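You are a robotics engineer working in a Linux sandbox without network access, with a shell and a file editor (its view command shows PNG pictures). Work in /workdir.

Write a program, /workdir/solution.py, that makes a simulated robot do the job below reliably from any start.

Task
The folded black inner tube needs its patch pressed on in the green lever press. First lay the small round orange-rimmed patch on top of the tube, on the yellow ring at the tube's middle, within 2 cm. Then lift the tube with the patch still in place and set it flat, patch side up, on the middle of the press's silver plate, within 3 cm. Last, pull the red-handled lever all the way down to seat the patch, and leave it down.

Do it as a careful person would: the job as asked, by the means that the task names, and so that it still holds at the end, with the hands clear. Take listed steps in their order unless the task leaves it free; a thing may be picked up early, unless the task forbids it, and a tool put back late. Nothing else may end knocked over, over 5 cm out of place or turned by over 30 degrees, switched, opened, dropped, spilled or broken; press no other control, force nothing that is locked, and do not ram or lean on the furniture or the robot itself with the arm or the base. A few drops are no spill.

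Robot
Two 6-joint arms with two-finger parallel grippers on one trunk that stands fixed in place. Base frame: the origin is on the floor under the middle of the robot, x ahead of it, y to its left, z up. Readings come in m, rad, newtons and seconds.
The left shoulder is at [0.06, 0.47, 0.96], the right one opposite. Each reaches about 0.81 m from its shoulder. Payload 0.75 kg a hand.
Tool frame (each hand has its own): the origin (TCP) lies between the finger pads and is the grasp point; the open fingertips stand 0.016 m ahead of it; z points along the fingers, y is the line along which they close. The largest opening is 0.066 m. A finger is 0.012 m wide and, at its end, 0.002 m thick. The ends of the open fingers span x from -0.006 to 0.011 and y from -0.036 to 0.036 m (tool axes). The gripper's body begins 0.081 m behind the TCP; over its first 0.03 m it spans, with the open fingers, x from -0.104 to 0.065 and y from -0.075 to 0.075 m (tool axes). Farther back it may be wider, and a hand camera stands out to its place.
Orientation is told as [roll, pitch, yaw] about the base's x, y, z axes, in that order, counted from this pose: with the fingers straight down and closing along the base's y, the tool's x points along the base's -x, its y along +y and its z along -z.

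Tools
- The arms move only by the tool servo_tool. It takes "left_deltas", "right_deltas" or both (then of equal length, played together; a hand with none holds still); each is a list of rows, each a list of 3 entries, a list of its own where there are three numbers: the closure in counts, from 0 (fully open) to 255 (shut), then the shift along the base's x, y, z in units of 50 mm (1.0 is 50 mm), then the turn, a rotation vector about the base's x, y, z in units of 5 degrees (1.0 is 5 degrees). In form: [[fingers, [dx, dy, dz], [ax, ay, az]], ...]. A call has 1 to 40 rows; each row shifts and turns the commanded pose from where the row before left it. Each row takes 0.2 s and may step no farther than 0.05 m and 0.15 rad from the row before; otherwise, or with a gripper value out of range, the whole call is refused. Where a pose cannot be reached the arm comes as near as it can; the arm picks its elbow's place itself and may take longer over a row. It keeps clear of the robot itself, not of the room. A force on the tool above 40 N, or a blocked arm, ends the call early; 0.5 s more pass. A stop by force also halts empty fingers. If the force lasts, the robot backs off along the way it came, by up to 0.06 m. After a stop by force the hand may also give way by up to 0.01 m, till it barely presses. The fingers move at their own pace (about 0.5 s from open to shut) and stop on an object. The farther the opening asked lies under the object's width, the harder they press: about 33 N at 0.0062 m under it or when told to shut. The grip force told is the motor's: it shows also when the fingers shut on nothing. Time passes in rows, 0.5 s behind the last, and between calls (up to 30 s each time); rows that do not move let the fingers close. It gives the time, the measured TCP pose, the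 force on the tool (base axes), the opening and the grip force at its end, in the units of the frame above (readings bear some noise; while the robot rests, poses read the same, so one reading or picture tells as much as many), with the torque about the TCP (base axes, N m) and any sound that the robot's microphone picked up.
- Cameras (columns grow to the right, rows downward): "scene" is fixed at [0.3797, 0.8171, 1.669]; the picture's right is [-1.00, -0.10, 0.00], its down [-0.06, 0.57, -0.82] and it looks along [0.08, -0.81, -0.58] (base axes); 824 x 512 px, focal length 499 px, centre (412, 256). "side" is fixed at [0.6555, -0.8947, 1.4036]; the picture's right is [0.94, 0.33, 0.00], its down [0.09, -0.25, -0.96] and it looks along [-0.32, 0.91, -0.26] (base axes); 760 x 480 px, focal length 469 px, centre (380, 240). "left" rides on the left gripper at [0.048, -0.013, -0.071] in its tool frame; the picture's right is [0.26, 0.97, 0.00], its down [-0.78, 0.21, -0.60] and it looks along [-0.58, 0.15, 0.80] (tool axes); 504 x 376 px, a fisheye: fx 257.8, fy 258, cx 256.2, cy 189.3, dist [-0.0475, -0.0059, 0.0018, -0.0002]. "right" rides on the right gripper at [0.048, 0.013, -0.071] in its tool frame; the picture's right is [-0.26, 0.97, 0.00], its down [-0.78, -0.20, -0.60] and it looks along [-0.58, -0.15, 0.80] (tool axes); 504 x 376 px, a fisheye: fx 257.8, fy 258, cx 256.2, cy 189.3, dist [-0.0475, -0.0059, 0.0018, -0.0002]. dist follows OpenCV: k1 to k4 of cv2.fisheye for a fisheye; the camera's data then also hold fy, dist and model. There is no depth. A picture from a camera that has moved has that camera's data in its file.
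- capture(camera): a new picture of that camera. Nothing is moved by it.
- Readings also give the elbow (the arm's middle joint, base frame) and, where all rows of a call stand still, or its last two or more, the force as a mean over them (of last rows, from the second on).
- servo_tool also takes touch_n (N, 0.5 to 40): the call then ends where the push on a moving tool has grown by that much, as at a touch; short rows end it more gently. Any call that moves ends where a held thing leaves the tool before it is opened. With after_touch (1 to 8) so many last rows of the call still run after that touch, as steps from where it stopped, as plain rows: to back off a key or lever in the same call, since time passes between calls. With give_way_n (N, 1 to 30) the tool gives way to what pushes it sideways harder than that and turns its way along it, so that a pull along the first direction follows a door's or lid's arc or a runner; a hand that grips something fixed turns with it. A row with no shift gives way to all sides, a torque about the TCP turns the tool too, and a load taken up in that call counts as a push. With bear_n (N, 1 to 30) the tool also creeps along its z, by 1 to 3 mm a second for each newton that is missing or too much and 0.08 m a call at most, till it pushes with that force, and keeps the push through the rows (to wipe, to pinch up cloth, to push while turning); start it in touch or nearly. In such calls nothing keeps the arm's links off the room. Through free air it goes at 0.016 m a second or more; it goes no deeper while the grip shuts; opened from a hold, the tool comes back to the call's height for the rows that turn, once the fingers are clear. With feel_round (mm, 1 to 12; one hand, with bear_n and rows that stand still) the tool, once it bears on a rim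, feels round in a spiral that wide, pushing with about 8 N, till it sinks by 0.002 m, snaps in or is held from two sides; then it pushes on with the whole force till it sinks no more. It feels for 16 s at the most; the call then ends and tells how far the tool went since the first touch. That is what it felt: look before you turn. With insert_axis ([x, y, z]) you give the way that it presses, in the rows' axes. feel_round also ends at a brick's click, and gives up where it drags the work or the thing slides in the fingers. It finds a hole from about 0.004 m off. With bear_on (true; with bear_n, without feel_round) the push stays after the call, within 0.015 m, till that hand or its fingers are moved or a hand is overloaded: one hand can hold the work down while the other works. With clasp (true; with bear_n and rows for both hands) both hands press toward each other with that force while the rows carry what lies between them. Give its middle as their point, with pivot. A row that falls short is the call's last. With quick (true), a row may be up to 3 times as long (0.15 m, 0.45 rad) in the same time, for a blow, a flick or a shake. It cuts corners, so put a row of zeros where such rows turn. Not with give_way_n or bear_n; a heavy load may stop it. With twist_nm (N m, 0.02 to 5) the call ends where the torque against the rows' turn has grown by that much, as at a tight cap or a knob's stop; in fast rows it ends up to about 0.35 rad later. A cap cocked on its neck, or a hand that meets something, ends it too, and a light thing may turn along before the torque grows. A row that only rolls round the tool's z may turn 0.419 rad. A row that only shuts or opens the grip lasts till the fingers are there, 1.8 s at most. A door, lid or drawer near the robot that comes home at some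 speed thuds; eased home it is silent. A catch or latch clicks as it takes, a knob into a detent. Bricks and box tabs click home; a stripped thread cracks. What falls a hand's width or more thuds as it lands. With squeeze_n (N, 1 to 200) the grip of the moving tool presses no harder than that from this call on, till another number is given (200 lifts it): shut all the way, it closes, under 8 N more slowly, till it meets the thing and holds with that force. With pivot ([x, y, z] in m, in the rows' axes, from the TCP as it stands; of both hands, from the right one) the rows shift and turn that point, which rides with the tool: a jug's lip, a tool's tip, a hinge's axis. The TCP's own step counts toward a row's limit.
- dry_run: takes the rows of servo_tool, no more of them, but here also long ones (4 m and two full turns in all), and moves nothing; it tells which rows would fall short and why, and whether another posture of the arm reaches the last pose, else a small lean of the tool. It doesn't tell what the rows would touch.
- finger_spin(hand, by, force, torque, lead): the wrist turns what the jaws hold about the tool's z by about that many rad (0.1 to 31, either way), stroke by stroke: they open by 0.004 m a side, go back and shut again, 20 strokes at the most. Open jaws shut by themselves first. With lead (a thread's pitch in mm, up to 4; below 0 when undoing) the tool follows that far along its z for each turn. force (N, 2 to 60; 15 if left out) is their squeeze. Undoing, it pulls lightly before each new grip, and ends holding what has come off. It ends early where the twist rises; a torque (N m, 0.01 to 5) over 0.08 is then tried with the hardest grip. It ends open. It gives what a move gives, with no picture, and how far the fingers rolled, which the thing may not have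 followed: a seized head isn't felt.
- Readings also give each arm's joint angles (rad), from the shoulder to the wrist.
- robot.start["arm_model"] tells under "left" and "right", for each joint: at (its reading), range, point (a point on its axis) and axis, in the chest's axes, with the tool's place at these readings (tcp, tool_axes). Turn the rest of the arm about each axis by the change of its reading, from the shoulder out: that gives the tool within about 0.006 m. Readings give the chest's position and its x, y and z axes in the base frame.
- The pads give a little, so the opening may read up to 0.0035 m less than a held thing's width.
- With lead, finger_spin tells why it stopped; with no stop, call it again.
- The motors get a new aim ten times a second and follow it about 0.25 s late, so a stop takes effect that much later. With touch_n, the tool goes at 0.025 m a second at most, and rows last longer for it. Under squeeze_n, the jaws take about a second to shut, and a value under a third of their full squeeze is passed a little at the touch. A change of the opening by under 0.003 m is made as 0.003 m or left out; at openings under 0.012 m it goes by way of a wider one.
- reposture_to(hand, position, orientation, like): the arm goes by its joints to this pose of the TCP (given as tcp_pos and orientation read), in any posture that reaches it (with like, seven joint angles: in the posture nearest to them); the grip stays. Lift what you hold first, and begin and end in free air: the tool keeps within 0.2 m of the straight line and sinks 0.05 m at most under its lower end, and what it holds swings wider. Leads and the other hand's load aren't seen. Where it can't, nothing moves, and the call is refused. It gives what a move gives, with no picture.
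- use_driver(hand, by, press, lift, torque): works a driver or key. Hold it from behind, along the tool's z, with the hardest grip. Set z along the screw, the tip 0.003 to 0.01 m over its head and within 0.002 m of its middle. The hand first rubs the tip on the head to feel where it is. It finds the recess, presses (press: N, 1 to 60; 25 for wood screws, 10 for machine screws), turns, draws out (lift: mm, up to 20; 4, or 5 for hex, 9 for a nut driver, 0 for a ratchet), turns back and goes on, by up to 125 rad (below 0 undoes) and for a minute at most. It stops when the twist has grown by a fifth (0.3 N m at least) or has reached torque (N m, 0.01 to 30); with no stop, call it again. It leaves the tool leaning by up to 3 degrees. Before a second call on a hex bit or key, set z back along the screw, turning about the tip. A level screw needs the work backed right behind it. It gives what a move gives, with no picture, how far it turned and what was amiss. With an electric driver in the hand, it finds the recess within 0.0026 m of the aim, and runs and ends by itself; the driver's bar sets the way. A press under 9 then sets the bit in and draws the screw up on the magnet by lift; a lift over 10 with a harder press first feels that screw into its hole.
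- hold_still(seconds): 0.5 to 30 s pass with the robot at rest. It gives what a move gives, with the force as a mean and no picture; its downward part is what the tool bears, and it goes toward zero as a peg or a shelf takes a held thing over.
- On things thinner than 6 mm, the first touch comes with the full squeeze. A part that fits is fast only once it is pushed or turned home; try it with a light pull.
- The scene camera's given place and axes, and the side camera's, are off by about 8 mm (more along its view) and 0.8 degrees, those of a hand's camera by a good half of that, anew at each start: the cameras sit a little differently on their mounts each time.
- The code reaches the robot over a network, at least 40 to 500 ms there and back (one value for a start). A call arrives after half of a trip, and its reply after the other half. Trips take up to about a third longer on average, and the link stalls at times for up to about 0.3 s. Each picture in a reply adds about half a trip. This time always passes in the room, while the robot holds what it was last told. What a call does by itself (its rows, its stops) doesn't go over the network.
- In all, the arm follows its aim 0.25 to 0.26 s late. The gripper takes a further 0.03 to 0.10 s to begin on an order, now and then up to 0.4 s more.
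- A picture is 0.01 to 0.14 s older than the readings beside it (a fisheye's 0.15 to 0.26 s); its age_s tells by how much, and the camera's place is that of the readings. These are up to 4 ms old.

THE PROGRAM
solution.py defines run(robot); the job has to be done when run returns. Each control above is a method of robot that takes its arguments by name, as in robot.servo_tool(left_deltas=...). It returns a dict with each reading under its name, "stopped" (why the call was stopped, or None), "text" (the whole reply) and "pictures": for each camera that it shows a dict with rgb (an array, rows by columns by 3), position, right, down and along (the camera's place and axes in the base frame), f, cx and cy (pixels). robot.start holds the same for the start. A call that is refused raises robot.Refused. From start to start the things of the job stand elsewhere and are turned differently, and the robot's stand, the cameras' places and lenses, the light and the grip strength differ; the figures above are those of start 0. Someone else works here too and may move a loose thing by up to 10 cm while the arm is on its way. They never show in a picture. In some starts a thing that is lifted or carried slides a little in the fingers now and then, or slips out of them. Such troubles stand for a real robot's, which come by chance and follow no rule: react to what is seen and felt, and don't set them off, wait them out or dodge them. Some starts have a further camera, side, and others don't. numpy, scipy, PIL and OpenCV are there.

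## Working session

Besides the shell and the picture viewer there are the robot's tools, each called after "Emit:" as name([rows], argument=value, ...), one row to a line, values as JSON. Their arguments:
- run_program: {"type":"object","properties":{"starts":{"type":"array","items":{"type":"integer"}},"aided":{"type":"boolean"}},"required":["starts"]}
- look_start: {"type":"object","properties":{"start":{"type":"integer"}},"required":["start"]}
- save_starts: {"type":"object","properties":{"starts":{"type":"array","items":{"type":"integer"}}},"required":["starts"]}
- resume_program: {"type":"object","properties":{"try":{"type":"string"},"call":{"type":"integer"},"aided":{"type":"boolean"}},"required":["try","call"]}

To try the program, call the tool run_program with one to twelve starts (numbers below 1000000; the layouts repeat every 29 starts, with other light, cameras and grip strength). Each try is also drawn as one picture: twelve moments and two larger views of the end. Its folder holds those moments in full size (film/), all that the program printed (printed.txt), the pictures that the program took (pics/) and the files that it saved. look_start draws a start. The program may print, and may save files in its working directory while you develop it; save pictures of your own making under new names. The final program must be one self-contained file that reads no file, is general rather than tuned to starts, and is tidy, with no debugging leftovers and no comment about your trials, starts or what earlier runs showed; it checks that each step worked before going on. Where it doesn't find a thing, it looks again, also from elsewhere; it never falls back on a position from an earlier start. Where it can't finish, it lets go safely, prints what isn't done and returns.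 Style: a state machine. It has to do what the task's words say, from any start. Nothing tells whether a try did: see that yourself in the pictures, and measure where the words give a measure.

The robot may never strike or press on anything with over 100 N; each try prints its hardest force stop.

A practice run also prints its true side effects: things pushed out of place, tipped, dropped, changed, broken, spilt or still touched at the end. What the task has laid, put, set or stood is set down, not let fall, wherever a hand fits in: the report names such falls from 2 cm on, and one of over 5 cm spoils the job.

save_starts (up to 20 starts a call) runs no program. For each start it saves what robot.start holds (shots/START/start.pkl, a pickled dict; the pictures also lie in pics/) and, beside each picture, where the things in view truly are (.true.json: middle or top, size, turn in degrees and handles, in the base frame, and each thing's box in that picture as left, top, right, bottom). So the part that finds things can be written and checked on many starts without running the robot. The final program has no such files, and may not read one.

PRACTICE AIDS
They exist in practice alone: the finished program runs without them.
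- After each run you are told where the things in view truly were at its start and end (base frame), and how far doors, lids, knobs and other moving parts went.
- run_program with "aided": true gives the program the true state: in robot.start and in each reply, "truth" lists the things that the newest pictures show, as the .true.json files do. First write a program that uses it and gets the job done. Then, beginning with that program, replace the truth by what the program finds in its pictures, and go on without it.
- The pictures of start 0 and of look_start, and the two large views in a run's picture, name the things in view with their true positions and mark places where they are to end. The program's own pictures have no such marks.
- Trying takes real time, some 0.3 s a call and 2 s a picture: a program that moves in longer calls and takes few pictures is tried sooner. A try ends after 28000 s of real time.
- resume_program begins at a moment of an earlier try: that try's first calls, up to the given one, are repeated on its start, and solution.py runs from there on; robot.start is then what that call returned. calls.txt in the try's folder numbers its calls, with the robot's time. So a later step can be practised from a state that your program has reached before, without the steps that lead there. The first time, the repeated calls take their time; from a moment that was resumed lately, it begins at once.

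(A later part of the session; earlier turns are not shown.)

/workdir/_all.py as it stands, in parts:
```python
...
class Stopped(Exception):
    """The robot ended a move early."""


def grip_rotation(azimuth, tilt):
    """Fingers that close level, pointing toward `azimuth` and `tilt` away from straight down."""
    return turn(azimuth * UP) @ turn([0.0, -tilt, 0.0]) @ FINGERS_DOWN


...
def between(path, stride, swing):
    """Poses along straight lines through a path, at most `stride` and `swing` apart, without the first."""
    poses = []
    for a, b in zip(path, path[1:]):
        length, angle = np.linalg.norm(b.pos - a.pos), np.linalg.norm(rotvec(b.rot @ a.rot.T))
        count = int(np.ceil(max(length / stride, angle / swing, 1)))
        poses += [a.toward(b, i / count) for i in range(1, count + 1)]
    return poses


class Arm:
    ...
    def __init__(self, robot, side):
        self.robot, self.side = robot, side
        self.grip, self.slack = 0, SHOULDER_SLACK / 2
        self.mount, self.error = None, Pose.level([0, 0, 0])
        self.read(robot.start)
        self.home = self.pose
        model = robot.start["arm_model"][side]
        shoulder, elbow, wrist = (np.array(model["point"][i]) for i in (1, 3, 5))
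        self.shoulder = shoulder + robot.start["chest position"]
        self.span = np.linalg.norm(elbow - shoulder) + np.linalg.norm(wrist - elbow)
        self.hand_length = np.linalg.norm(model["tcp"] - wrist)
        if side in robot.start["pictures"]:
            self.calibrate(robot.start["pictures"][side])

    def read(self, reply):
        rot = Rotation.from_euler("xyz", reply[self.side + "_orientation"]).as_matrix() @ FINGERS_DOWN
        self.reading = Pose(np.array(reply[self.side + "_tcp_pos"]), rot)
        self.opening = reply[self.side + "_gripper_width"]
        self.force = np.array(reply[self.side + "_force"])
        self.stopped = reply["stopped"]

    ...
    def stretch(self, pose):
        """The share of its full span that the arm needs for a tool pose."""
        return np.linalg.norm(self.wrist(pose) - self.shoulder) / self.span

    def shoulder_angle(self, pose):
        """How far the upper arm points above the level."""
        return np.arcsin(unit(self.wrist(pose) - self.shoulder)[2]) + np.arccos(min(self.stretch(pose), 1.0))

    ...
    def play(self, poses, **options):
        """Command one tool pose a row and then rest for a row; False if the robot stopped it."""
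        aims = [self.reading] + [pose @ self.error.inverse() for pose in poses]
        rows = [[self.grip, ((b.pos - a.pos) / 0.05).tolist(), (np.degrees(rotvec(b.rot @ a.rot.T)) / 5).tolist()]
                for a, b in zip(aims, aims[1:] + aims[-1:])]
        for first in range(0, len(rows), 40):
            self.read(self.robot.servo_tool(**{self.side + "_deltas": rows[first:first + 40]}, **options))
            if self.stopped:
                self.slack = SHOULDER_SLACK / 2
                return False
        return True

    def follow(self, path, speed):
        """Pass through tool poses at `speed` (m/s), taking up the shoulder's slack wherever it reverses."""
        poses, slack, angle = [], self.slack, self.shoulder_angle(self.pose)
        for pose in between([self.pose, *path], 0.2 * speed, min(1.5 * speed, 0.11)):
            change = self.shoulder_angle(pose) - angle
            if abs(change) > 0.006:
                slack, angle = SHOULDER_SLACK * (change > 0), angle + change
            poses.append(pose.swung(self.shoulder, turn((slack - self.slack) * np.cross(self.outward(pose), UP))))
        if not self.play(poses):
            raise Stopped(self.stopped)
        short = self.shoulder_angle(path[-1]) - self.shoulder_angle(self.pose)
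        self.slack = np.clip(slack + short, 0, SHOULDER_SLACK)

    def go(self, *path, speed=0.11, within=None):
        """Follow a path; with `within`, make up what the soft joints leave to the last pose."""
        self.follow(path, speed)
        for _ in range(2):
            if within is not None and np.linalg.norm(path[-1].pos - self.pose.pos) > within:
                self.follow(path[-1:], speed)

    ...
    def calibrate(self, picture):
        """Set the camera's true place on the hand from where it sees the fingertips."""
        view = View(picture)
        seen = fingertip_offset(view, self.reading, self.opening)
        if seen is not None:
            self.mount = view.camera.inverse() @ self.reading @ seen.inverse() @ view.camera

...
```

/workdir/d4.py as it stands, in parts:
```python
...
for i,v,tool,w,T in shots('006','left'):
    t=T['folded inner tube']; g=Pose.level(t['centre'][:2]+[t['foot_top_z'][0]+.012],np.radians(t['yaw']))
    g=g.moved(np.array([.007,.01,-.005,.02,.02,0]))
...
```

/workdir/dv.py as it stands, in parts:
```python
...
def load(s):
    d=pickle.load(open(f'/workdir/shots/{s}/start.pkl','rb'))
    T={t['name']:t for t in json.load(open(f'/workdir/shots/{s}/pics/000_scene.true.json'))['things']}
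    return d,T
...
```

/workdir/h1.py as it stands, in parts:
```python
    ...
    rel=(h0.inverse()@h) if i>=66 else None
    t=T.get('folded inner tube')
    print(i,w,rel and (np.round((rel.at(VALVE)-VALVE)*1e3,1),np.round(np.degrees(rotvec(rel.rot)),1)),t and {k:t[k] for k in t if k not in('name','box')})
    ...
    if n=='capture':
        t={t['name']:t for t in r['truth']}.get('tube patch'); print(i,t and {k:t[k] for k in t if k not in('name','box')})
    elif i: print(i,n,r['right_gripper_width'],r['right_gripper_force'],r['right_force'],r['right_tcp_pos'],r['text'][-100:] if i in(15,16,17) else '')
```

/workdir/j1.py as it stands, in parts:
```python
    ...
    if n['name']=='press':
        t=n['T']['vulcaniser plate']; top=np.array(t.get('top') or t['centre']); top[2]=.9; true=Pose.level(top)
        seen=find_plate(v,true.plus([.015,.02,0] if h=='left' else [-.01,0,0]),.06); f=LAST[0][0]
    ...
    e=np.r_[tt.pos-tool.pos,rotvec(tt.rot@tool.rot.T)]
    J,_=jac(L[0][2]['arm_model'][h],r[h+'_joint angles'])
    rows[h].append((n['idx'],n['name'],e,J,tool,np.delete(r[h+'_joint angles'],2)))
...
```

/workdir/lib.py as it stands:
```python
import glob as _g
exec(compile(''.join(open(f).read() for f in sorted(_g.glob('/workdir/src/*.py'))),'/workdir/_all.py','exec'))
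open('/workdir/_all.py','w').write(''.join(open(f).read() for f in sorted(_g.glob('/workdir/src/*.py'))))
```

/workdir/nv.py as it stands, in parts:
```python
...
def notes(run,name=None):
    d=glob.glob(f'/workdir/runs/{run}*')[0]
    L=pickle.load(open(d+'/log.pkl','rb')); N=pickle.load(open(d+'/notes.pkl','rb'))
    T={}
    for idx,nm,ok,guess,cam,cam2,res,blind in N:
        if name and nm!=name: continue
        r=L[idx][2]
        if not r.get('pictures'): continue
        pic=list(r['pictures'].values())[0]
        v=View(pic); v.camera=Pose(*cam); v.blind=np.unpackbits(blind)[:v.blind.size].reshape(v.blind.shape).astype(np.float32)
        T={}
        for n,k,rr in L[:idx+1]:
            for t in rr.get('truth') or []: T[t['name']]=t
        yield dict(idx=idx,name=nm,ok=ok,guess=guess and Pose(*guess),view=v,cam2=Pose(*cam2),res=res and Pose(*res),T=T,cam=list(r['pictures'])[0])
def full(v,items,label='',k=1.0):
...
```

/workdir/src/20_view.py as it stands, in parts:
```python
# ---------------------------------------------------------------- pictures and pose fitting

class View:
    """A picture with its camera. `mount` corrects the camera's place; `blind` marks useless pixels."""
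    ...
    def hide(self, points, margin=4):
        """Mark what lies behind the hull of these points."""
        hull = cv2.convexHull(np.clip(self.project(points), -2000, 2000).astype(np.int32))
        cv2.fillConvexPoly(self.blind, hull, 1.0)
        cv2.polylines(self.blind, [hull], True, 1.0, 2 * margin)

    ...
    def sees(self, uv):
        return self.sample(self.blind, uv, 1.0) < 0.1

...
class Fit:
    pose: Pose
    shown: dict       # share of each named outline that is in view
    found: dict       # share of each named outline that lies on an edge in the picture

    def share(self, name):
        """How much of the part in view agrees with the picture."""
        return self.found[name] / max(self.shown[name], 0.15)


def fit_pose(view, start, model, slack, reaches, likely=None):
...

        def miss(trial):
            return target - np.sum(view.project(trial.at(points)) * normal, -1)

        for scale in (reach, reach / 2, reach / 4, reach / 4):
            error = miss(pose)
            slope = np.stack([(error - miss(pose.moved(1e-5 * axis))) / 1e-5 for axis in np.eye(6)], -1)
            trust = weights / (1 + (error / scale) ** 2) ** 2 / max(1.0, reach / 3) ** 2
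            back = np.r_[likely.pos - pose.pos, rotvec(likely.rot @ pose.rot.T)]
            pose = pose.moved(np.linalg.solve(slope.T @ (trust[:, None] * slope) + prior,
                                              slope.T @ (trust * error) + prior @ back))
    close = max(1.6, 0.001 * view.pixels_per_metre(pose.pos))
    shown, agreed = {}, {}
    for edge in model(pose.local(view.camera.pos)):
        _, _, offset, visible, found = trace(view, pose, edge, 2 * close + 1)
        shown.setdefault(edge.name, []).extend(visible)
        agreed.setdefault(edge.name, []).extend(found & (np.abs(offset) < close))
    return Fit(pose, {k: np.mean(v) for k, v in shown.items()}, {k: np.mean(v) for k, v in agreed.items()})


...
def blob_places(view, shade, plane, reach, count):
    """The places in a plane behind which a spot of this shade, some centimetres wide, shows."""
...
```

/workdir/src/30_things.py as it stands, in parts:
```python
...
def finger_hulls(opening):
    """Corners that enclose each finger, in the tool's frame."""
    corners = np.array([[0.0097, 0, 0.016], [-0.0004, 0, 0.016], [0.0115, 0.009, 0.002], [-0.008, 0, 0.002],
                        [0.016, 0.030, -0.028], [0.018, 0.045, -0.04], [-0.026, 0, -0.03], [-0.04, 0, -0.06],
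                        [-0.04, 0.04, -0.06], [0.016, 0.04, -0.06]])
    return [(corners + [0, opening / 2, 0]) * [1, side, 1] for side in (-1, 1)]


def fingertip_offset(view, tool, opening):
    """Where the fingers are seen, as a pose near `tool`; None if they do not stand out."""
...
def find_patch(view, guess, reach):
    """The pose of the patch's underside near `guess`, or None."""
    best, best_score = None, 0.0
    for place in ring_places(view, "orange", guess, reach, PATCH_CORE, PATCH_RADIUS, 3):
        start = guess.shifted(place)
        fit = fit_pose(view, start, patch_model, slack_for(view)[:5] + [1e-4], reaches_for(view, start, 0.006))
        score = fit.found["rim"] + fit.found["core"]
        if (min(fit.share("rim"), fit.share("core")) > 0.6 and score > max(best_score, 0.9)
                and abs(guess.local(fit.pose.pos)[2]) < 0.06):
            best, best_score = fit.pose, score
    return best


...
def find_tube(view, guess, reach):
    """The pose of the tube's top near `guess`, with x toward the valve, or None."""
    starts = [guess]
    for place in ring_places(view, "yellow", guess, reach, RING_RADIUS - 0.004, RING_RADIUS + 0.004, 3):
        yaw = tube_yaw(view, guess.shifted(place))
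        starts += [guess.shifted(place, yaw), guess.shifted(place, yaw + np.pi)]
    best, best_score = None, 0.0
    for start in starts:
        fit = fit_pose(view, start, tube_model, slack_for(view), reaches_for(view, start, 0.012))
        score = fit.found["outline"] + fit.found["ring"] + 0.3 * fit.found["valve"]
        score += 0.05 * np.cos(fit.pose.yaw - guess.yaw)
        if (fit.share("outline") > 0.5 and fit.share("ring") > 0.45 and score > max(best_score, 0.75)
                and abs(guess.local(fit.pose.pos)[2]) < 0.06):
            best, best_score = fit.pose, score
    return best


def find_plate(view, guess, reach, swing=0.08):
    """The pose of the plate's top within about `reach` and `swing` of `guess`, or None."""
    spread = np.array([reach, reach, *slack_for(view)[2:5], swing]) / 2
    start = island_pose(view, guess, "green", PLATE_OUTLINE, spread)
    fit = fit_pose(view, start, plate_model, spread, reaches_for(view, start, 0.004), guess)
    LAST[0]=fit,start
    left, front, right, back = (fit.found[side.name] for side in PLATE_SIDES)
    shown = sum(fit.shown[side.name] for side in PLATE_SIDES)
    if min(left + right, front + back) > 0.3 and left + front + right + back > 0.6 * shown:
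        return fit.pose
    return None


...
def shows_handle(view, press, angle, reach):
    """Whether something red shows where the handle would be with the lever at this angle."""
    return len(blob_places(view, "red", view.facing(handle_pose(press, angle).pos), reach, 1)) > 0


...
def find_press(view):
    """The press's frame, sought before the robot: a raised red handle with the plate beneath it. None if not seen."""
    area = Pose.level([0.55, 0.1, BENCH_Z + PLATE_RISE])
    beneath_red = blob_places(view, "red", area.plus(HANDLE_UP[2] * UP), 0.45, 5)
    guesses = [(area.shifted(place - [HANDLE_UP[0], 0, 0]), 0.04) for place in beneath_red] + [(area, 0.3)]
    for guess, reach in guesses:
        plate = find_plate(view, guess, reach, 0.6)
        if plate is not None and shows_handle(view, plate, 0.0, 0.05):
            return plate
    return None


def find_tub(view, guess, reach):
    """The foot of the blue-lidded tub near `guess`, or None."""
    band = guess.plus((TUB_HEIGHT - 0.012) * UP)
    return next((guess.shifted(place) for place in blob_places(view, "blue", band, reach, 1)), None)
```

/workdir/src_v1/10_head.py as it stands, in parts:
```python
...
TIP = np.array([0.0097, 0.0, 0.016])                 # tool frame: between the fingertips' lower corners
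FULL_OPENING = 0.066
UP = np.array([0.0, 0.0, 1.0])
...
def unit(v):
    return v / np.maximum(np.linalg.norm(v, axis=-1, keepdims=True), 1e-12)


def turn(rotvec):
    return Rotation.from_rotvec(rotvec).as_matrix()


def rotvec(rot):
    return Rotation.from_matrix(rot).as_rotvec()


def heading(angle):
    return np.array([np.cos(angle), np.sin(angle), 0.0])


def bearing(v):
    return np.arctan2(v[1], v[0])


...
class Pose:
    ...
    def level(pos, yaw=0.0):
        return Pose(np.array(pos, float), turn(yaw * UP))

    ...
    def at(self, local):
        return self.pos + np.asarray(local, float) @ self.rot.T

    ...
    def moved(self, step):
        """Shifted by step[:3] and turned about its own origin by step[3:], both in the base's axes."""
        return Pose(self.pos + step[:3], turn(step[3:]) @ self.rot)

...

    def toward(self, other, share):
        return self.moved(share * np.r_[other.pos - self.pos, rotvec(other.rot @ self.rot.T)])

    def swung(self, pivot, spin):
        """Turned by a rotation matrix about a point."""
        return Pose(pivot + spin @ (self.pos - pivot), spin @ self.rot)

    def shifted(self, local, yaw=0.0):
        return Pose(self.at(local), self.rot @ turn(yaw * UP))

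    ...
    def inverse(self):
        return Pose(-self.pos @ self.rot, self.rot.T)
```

View /workdir/view/z.png

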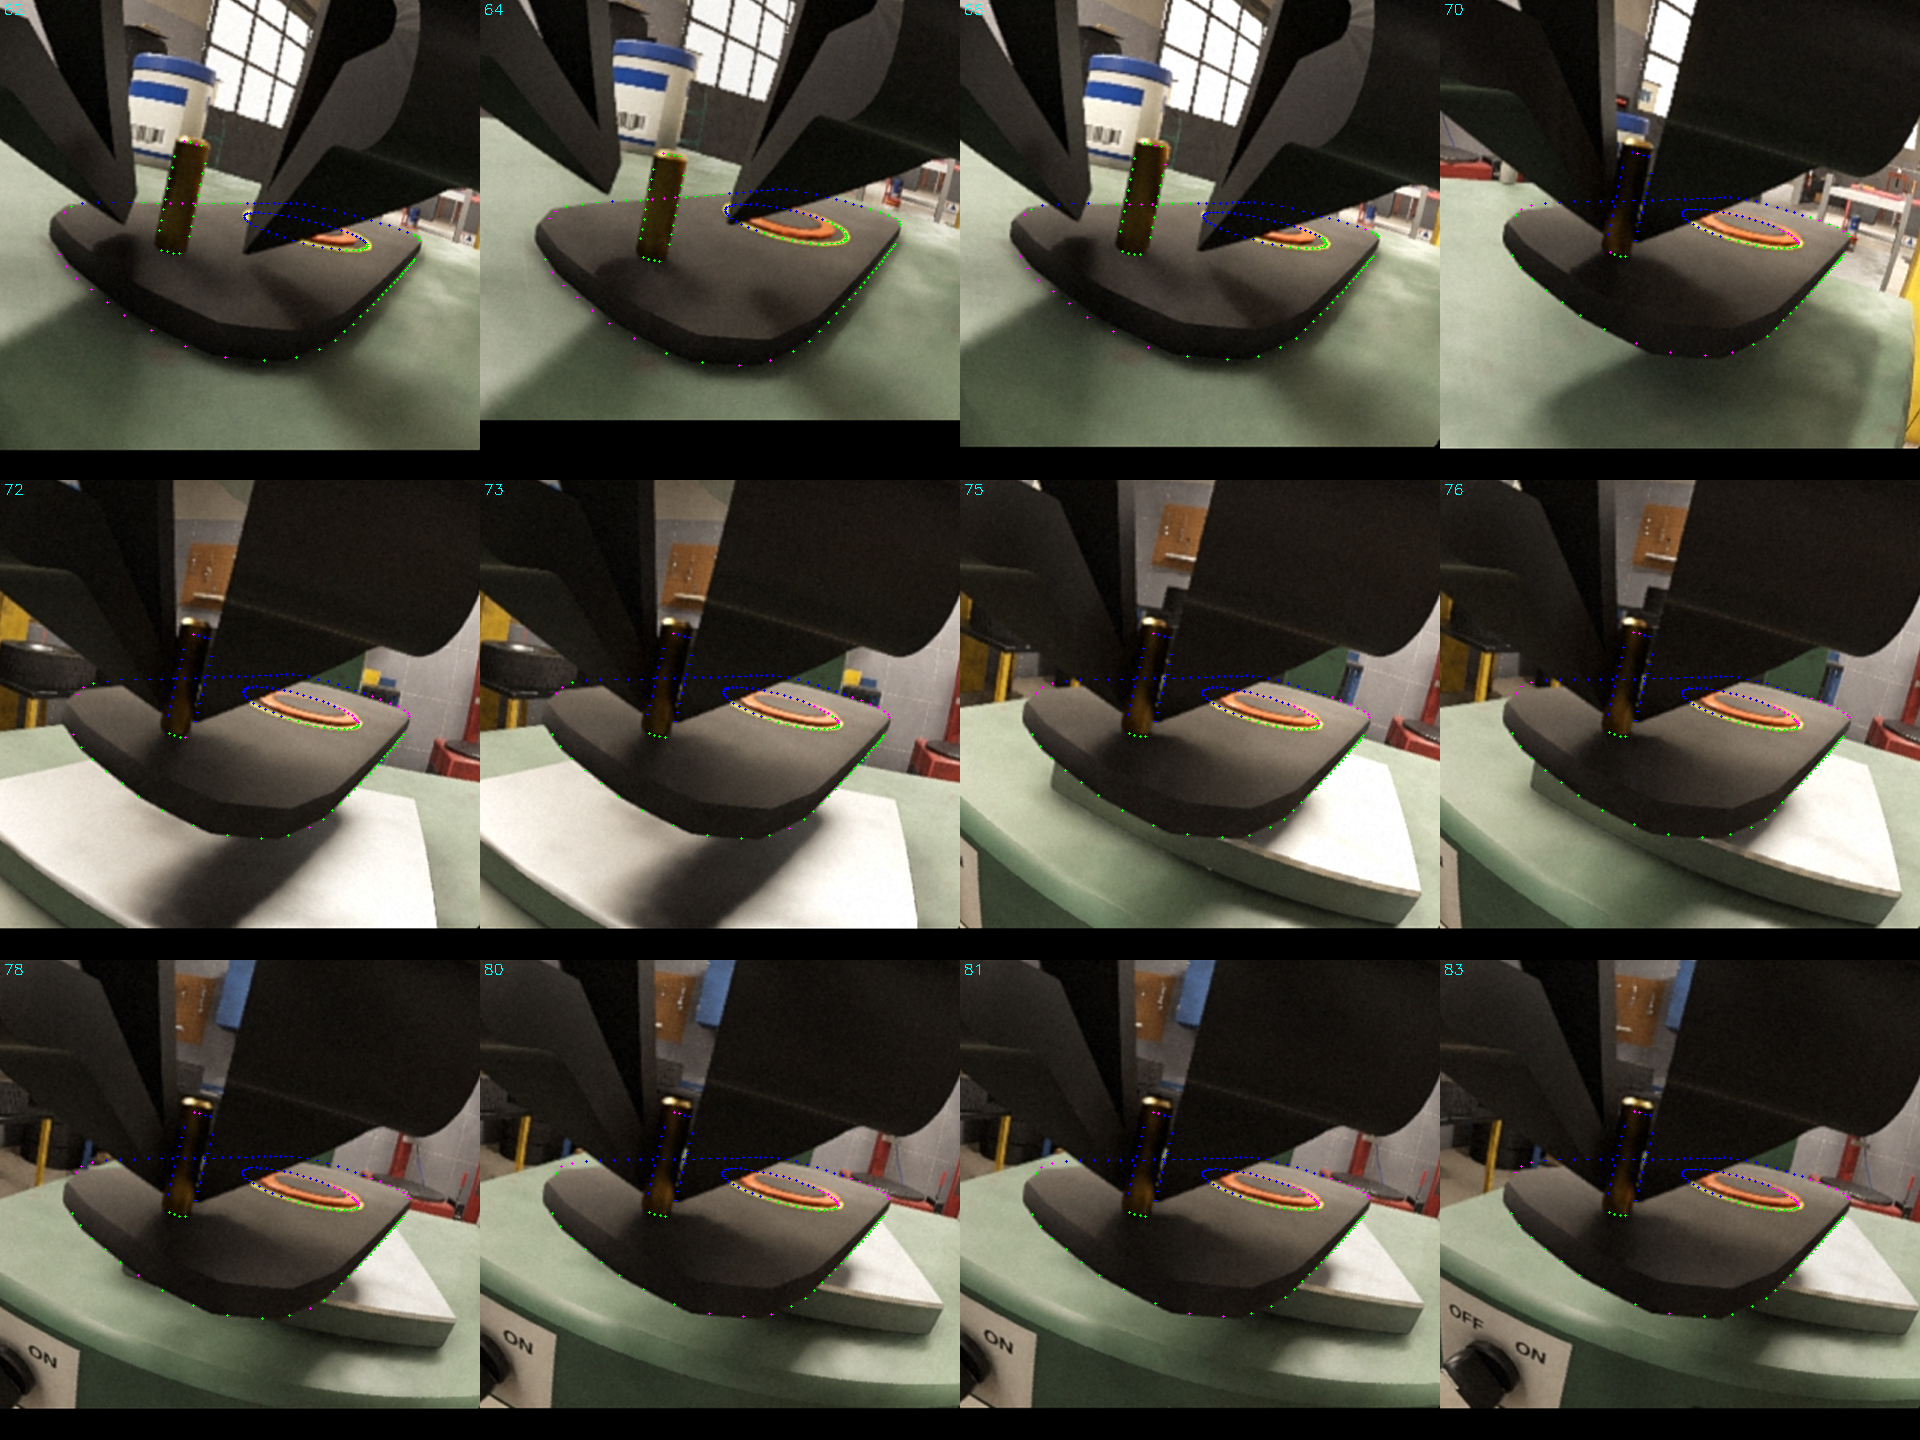

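```bash
cd /workdir && python3 - <<'E'
p='src/10_head.py'; s=open(p).read()
s=s.replace('''    def toward(self, other, share):
        return self.moved(share * np.r_[other.pos - self.pos, rotvec(other.rot @ self.rot.T)])
''','''    def step_to(self, other):
        return np.r_[other.pos - self.pos, rotvec(other.rot @ self.rot.T)]

    def toward(self, other, share):
        return self.moved(share * self.step_to(other))
''')
open(p,'w').write(s)

p='src/20_view.py'; s=open(p).read()
s=s.replace('''    pose: Pose
    shown: dict       # share of each named outline that is in view
    found: dict       # share of each named outline that lies on an edge in the picture
''','''    pose: Pose
    doubt: np.ndarray       # covariance of a step from that pose
    shown: dict = None      # share of each named outline that is in view
    found: dict = None      # share of each named outline that lies on an edge in the picture
''')
s=s.replace('''            back = np.r_[likely.pos - pose.pos, rotvec(likely.rot @ pose.rot.T)]
            pose = pose.moved(np.linalg.solve(slope.T @ (trust[:, None] * slope) + prior,
                                              slope.T @ (trust * error) + prior @ back))
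''','''            doubt = np.linalg.inv(slope.T @ (trust[:, None] * slope) + prior)
            pose = pose.moved(doubt @ (slope.T @ (trust * error) + prior @ pose.step_to(likely)))
''')
s=s.replace("return Fit(pose, {k:","return Fit(pose, doubt, {k:")
open(p,'w').write(s)

p='src/30_things.py'; s=open(p).read()
s=s.replace('best, best_score = fit.pose, score','best, best_score = fit, score')
s=s.replace('''0.6 * shown:
        return fit.pose''','''0.6 * shown:
        return fit''')
s=s.replace('"""The pose of the patch\'s underside near','"""The fit of the patch\'s underside near').replace('"""The pose of the tube\'s top','"""The fit of the tube\'s top').replace('"""The pose of the plate\'s top','"""The fit of the plate\'s top')
s=s.replace('''shows_handle(view, plate, 0.0, 0.05):
            return plate''','''shows_handle(view, plate.pose, 0.0, 0.05):
            return plate.pose''')
s=s.replace('''    return next((guess.shifted(place) for place in blob_places(view, "blue", band, reach, 1)), None)''',
'''    return next((Fit(guess.shifted(place), np.eye(6)) for place in blob_places(view, "blue", band, reach, 1)), None)''')
open(p,'w').write(s)
E
cat > src/40_arm.py <<'E'
# ---------------------------------------------------------------- the arms

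FINGERS_DOWN = np.diag([-1.0, 1.0, -1.0])
SHOULDER_SLACK = 0.033       # rad that the shoulder's command turns, on reversing, before the joint follows

# An arm's offsets from its readings: seven joints, its stand's x and y, and a shift and a turn of the hand.
OFFSET_SPREAD = np.r_[np.full(7, 0.04), 0.015, 0.015, np.full(3, 0.003), np.full(3, 0.01)]
OFFSET_DRIFT = np.r_[np.full(7, 0.01), 0.0, 0.0, np.full(3, 0.008), np.full(3, 0.02)]     # over a metre's travel
SIGHT_FLOOR = np.r_[np.full(3, 0.0005), np.full(3, 0.003)]


class Stopped(Exception):
    """The robot ended a move early."""


def grip_rotation(azimuth, tilt):
    """Fingers that close level, pointing toward `azimuth` and `tilt` away from straight down."""
    return turn(azimuth * UP) @ turn([0.0, -tilt, 0.0]) @ FINGERS_DOWN


def tool_at(tip, rot):
    return Pose(tip - rot @ TIP, rot)


def between(path, stride, swing):
    """Poses along straight lines through a path, at most `stride` and `swing` apart, without the first."""
    poses = []
    for a, b in zip(path, path[1:]):
        length, angle = np.linalg.norm(a.step_to(b).reshape(2, 3), axis=1)
        count = int(np.ceil(max(length / stride, angle / swing, 1)))
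        poses += [a.toward(b, i / count) for i in range(1, count + 1)]
    return poses


class Arm:
    """One arm with its hand camera. `pose` is the tool's pose as read, put right by the arm's offsets, which a
    Kalman filter learns from what the camera sees. All moves are steps from that pose, since the soft joints
    never quite reach their command."""

    def __init__(self, robot, side):
        self.robot, self.side = robot, side
        self.grip, self.slack, self.mount = 0, SHOULDER_SLACK / 2, None
        self.offsets, self.doubt = np.zeros(len(OFFSET_SPREAD)), np.diag(OFFSET_SPREAD ** 2)
        self.model = {key: np.array(robot.start["arm_model"][side][key]) for key in ("at", "point", "axis", "tcp")}
        shoulder, elbow, wrist = self.model["point"][[1, 3, 5]]
        self.stand = shoulder + robot.start["chest position"]
        self.span = np.linalg.norm(elbow - shoulder) + np.linalg.norm(wrist - elbow)
        self.hand_length = np.linalg.norm(self.model["tcp"] - wrist)
        self.read(robot.start)
        self.home = self.pose
        if side in robot.start["pictures"]:
            self.calibrate(robot.start["pictures"][side])

    def read(self, reply):
        rot = Rotation.from_euler("xyz", reply[self.side + "_orientation"]).as_matrix() @ FINGERS_DOWN
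        self.reading = Pose(np.array(reply[self.side + "_tcp_pos"]), rot)
        self.joints = np.array(reply[self.side + "_joint angles"])
        self.opening = reply[self.side + "_gripper_width"]
        self.force = np.array(reply[self.side + "_force"])
        self.stopped = reply["stopped"]
        self.correct()

    def correct(self):
        self.pose = self.reading.moved(self.effects(self.joints) @ self.offsets)
        self.shoulder = self.stand + [*self.offsets[7:9], 0.0]

    def effects(self, joints):
        """How each offset shifts and turns the tool at these joint angles, a column for each."""
        link, axes = Pose.level([0, 0, 0]), []
        for point, axis, angle in zip(self.model["point"], self.model["axis"], joints - self.model["at"]):
            point, axis = link.at(point), link.rot @ axis
            axes.append((point, axis))
            link = link.swung(point, turn(angle * axis))
        tcp = link.at(self.model["tcp"])
        jacobian = np.array([np.r_[np.cross(axis, tcp - point), axis] for point, axis in axes]).T
        return np.c_[jacobian, np.eye(6)[:, :2], np.kron(np.eye(2), link.rot)]

    def wrist(self, pose):
        return pose.pos - self.hand_length * pose.normal

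    def stretch(self, pose):
        """The share of its full span that the arm needs for a tool pose."""
        return np.linalg.norm(self.wrist(pose) - self.shoulder) / self.span

    def shoulder_angle(self, pose):
        """How far the upper arm points above the level."""
        return np.arcsin(unit(self.wrist(pose) - self.shoulder)[2]) + np.arccos(min(self.stretch(pose), 1.0))

    def outward(self, pose):
        return heading(bearing(self.wrist(pose) - self.shoulder))

    def elbow(self, pose):
        angle = self.shoulder_angle(pose)
        return self.shoulder + self.span / 2 * (np.cos(angle) * self.outward(pose) + np.sin(angle) * UP)

    def play(self, poses, **options):
        """Command one tool pose a row and then rest for a row; False if the robot stopped it."""
        aims, joints = [self.reading], self.joints
        for a, b in zip([self.pose, *poses], poses):
            step, jacobian = a.step_to(b), self.effects(joints)[:, :7]
            joints = joints + jacobian.T @ np.linalg.solve(jacobian @ jacobian.T + 0.001 * np.eye(6), step)
            aims.append(b.moved(-self.effects(joints) @ self.offsets))
            self.doubt += np.diag(OFFSET_DRIFT ** 2) * np.linalg.norm(step * np.repeat([1.0, 0.2], 3))
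        steps = [a.step_to(b) for a, b in zip(aims, aims[1:] + aims[-1:])]
        rows = [[self.grip, (step[:3] / 0.05).tolist(), (np.degrees(step[3:]) / 5).tolist()] for step in steps]
        for first in range(0, len(rows), 40):
            self.read(self.robot.servo_tool(**{self.side + "_deltas": rows[first:first + 40]}, **options))
            if self.stopped:
                self.slack = SHOULDER_SLACK / 2
                return False
        return True

    def follow(self, path, speed):
        """Pass through tool poses at `speed` (m/s), taking up the shoulder's slack wherever it reverses."""
        poses, slack, angle = [], self.slack, self.shoulder_angle(self.pose)
        for pose in between([self.pose, *path], 0.2 * speed, min(1.5 * speed, 0.1)):
            change = self.shoulder_angle(pose) - angle
            if abs(change) > 0.006:
                slack, angle = SHOULDER_SLACK * (change > 0), angle + change
            poses.append(pose.swung(self.shoulder, turn((slack - self.slack) * np.cross(self.outward(pose), UP))))
        if not self.play(poses):
            raise Stopped(self.stopped)
        short = self.shoulder_angle(path[-1]) - self.shoulder_angle(self.pose)
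        self.slack = np.clip(slack + short, 0, SHOULDER_SLACK)

    def go(self, *path, speed=0.11, within=None):
        """Follow a path; with `within`, make up what the soft joints leave to the last pose."""
        self.follow(path, speed)
        for _ in range(2):
            if within is not None and np.linalg.norm(path[-1].pos - self.pose.pos) > within:
                self.follow(path[-1:], speed)

    def set_opening(self, opening, **options):
        self.grip = int(round(255 * (1 - opening / FULL_OPENING)))
        self.play([], **options)

    def calibrate(self, picture):
        """Set the camera's true place on the hand from where it sees the fingertips."""
        view = View(picture)
        seen = fingertip_offset(view, self.reading, self.opening)
        if seen is not None:
            self.mount = view.camera.inverse() @ self.reading @ seen.inverse() @ view.camera

    def look(self):
        picture = self.robot.capture(camera=self.side)["pictures"][self.side]
        if self.mount is None and self.opening > 0.045:
            self.calibrate(picture)
        view = View(picture, self.mount)
        view.camera = self.pose @ self.reading.inverse() @ view.camera
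        for hull in finger_hulls(self.opening):
            view.hide(self.pose.at(hull), 4 if self.mount else 20)
        return view

    def align(self, view, fit, true, known):
        """Learn from a fit in this hand's view, given the `known` ones among the six values of the thing's `true`
        pose. Puts the view right and returns the thing's pose in it, or None if the fit does not agree."""
        effects = self.effects(self.joints)
        effects[:3] += np.cross(effects[3:].T, fit.pose.pos - self.pose.pos).T
        effects, miss = effects[known], fit.pose.step_to(true)[known]
        noise = (4 * fit.doubt + np.diag(SIGHT_FLOOR ** 2))[np.ix_(known, known)]
        trust = np.linalg.inv(effects @ self.doubt @ effects.T + noise)
        self.chi = miss @ trust @ miss
        if miss @ trust @ miss > 50:
            return None
        gain, before = self.doubt @ effects.T @ trust, self.pose
        self.offsets += gain @ miss
        self.doubt -= gain @ effects @ self.doubt
        self.correct()
        correction = self.pose @ before.inverse()
        view.camera = correction @ view.camera
        return correction @ fit.pose


E
cat > t_kf.py <<'E'
from nv import *
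run=sys.argv[1]
d=glob.glob(f'/workdir/runs/{run}*')[0]; L=pickle.load(open(d+'/log.pkl','rb'))
class R: start=L[0][2]
arms={h:Arm(R,h) for h in('left','right')}
N=list(notes(run)); press=find_press(View(L[1][2]['pictures']['scene'])); press=Pose.level([*press.pos[:2],.9],press.yaw)
t=N[0]['T']['vulcaniser plate']; off=press.pos-np.array(t['centre']); print('press off',off,press.yaw)
frame=press@Pose.level([*t['centre'][:2],.9]).inverse()
hold=None
for i,(n,k,r) in enumerate(L):
    if n=='servo_tool':
        for h,a in arms.items():
            p=a.pose; a.read(r); a.doubt+=np.diag(OFFSET_DRIFT**2)*np.linalg.norm(p.step_to(a.pose)*np.repeat([1,.2],3))
    elif n=='capture' and k['camera'] in arms:
        a=arms[k['camera']]; R.capture=staticmethod(lambda camera:r); v=a.look(); T={t['name']:t for t in r['truth']}
        ns=[x for x in N if x['idx']==i]
        if ns: v.blind=ns[-1]['view'].blind
        out=''
        f=find_plate(v,press,.05)
        if f:
            m=f.pose.step_to(press); ok=a.align(v,f,press,[0,1,2,3,4,5]); out+=' press %s %s chi %.0f'%(np.round(m[:3]*1e3),np.round(np.degrees(m[3:]),1),a.chi)
        for nm,fn,z,yaw in(('folded inner tube',find_tube,.89,1),('tube patch',find_patch,.88,0)):
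            if nm in T and T[nm]['foot_top_z'][0]<.895 and T[nm]['foot_top_z'][0]>.8:
                z=T[nm]['foot_top_z'][0]+(.01 if yaw else 0)
                true=frame@Pose.level([*T[nm]['centre'][:2],z],np.radians(T[nm]['yaw'])); f=fn(v,true,.05)
                if f:
                    lv=Pose.level([*f.pose.pos[:2],z],f.pose.yaw); m=f.pose.step_to(lv); s=a.align(v,f,lv,[2,3,4]) or f.pose
                    out+=' | %s %s %s chi %.0f -> %s'%(nm[-5:],np.round(m[2]*1e3),np.round(np.degrees(m[3:5]),1),a.chi,np.round((s.pos-true.pos)*1e3,1))
        print(i,k['camera'][0],out)
for a in arms.values(): print(np.round(np.degrees(a.offsets[:7]),1),np.round(a.offsets[7:12]*1e3,1),np.round(np.degrees(a.offsets[12:]),1))
E
python3 t_kf.py 009
```

```text
Traceback (most recent call last):
  File "/workdir/t_kf.py", line 7, in <module>
    t=N[0]['T']['vulcaniser plate']; off=press.pos-np.array(t['centre']); print('press off',off,press.yaw)
                                                            ~^^^^^^^^^^
KeyError: 'centre'
```

```bash
cd /workdir && sed -i "s/t=N\[0\]\['T'\]\['vulcaniser plate'\];/t=dict(N[0]['T']['vulcaniser plate']); t['centre']=t['top'];/" t_kf.py && python3 t_kf.py 009; cat t_scene.py
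```

```text
press off [0.00824345 0.01370469 0.        ] 0.00549789372313322
3 r  |  tube 0.0 [-1.3  2. ] chi 1 -> [-19.   -7.4  -1.7] | patch -10.0 [-0.4  0.9] chi 3 -> [-22.6  -7.    0.5]
5 r  | patch 3.0 [-1.3  0.1] chi 1 -> [-21.6  -9.2  -0.2]
8 r  | patch 2.0 [-0.9 -0.2] chi 2 -> [-22.1 -10.2  -0.3]
10 r  | patch -0.0 [-0.9  0.4] chi 1 -> [-22.1 -10.2  -0.1]
12 r  | patch -1.0 [-0.5 -0.1] chi 1 -> [-22.3 -10.7   0.1]
14 r  | patch 0.0 [-0.5 -0.1] chi 1 -> [-21.9 -10.9  -0.1]
22 r  |  tube 5.0 [-0.3 -0.9] chi 1 -> [-29.3  -5.8  -1.1] | patch -8.0 [-0.7 -0.4] chi 6 -> [-30.1  -6.3   3.6]
24 r  | patch 0.0 [-0.5 -0.5] chi 0 -> [-24.4  -9.4   0.1]
27 r  | patch 1.0 [-0.5 -0.5] chi 1 -> [-23.1  -9.3  -0. ]
29 r  | patch -0.0 [-0.4 -0.4] chi 0 -> [-22.5  -9.9   0.1]
31 r  | patch 0.0 [-0.5 -0.2] chi 1 -> [-21.7 -10.1  -0.1]
35 r 
37 r  |  tube 4.0 [-0.1 -0.7] chi 1 -> [-20.5  -8.8  -0. ]
39 r  |  tube 0.0 [ 0.6 -0.8] chi 1 -> [-20.4  -8.7   0.1]
46 r  press [30. -7.  5.] [ 0.9  0.6 -1.9] chi 1 |  tube -1.0 [-1.  -0.6] chi 1 -> [-2.  -5.  -0.2] | patch -7.0 [-0.3  0.7] chi 12 -> [-1.5 -4.3  5.2]
49 l  press [38. 13. 10.] [ 2.3 -0.5 -2.2] chi 3 |  tube -8.0 [ 1.3 -1.9] chi 2 -> [ 1.7 -2.3  0.2] | patch -7.0 [0.9 0.4] chi 12 -> [2.3 0.8 5.5]
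51 l  |  tube 0.0 [0.5 0.2] chi 0 -> [ 9.6 -1.4 -0.1] | patch -4.0 [1.8 0.9] chi 16 -> [6.7 2.9 3.1]
54 l  |  tube 1.0 [-0.6 -0.6] chi 1 -> [ 7.8 -2.1 -0.2] | patch -4.0 [0.8 1. ] chi 2 -> [6.6 1.2 3.7]
56 l  |  tube 0.0 [-0.7 -1.1] chi 2 -> [ 7.8 -1.  -0.2]
58 l  |  tube 0.0 [-0.4 -0.7] chi 1 -> [ 7.8 -1.1 -0.1]
60 l  |  tube -0.0 [-0.1 -0.5] chi 0 -> [ 8.3 -1.2 -0. ]
62 l  |  tube 1.0 [-0.5 -0.4] chi 1 -> [ 8.5 -1.1 -0.3]
64 l  |  tube -0.0 [-0.2 -0.4] chi 0 -> [ 8.3 -1.1 -0. ]
66 l  |  tube 1.0 [-0.4 -0.4] chi 1 -> [ 8.1 -1.1 -0.4]
70 l 
72 l  press [ 0. -2.  3.] [ 0.5 -0.4 -0.4] chi 0
73 l  press [ 0. -0. -0.] [ 0.3 -0.2  0.1] chi 0
75 l  press [-6.  4.  4.] [-0.   1.2 -1.3] chi 11
76 l  press [-8.  3.  5.] [ 1.1  1.4 -1.5] chi 33
78 l  press [-3.  0. -1.] [-0.  -0.1 -0. ] chi 1
80 l 
81 l 
83 l  press [ 0.  2. -0.] [-0.6 -0.3  0.2] chi 0
86 l  press [1. 1. 0.] [-0.4 -0.3  0.1] chi 0
92 l  press [-5. -2. -8.] [0.1 0.9 1.2] chi 2
94 l  press [ 3. -3. -5.] [-0.2 -0.2  0.4] chi 1
96 l  press [-1. -3.  3.] [0.5 0.1 0.9] chi 1
98 l  press [-1. -2.  1.] [-0.1 -0.1  0.4] chi 1
102 l  press [ 6.  1. -5.] [-0.6 -0.1  0.2] chi 1
105 r  press [ 8.  4. -3.] [-0.5 -0.1 -1.5] chi 1
107 r 
110 l 
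112 l  press [-1. -0. -0.] [ 0.6 -0.2 -0.4] chi 0
115 r  press [ 1.  3. -3.] [ 0.1 -0.3 -0.6] chi 0
117 r  press [-5.  3.  1.] [ 0.1 -0.6 -0.2] chi 1
120 l  press [ 1.  3. -3.] [-0.5 -0.5  0. ] chi 0
122 l  press [-0. -2. -0.] [0.4 0.1 0.2] chi 0
[ 0.7  0.3  0.  -0.  -3.3  0.3 -2.1] [7.2 5.9 2.4 1.2 3.7] [-0.2 -0.  -0.1]
[-1.5 -0.   0.   0.3  1.8  1.5 -1. ] [ 5.2 14.3  7.3  3.2 -2. ] [-1.1  0.7  0.1]
from lib import *
from dv import load
import sys,time,glob
S=[int(a) for a in sys.argv[1:]] or sorted(int(p.split('/')[1]) for p in glob.glob('shots/*'))
for cam in('scene','side'):
  miss={'press':[],'tube':[],'patch':[]}; E={'press':[],'tube':[],'patch':[]}; t0=time.time()
  for s in S:
    d,T=load(s)
    if cam not in d['pictures']: continue
    v=View(d['pictures'][cam]); PL=np.array(T['vulcaniser plate']['top'])
    pr=find_press(v)
    ref=pr or Pose.level(PL)
    tu=find_tube(v,ref.shifted([.06,-.25,-.01],np.pi/2),.25); pa=find_patch(v,ref.shifted([.06,-.25,-.02]),.25)
    for k,p,t,y in(('press',pr,PL,0),('tube',tu,T['folded inner tube']['centre'],np.pi/2),('patch',pa,T['tube patch']['centre'],None)):
        if p is None: miss[k].append(s); continue
        e=p.pos[:2]-np.array(t)[:2]; rel=e-(pr.pos[:2]-PL[:2]) if pr else e*0; dy=0 if y is None else np.degrees(wrap(p.yaw-y)); E[k].append([flat(e)*1e3,flat(rel)*1e3,abs(dy)])
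        if flat(rel)>.015 or flat(e)>.045 or abs(dy)>5: print('  BAD',cam,s,k,np.round(e*1e3),np.round(rel*1e3),round(dy))
  print(cam,'miss',miss,'time',round((time.time()-t0)/len(S),2))
  for k in E: print('  ',k,'median',np.round(np.median(E[k],0),1),'max',np.round(np.max(E[k],0),1))
```

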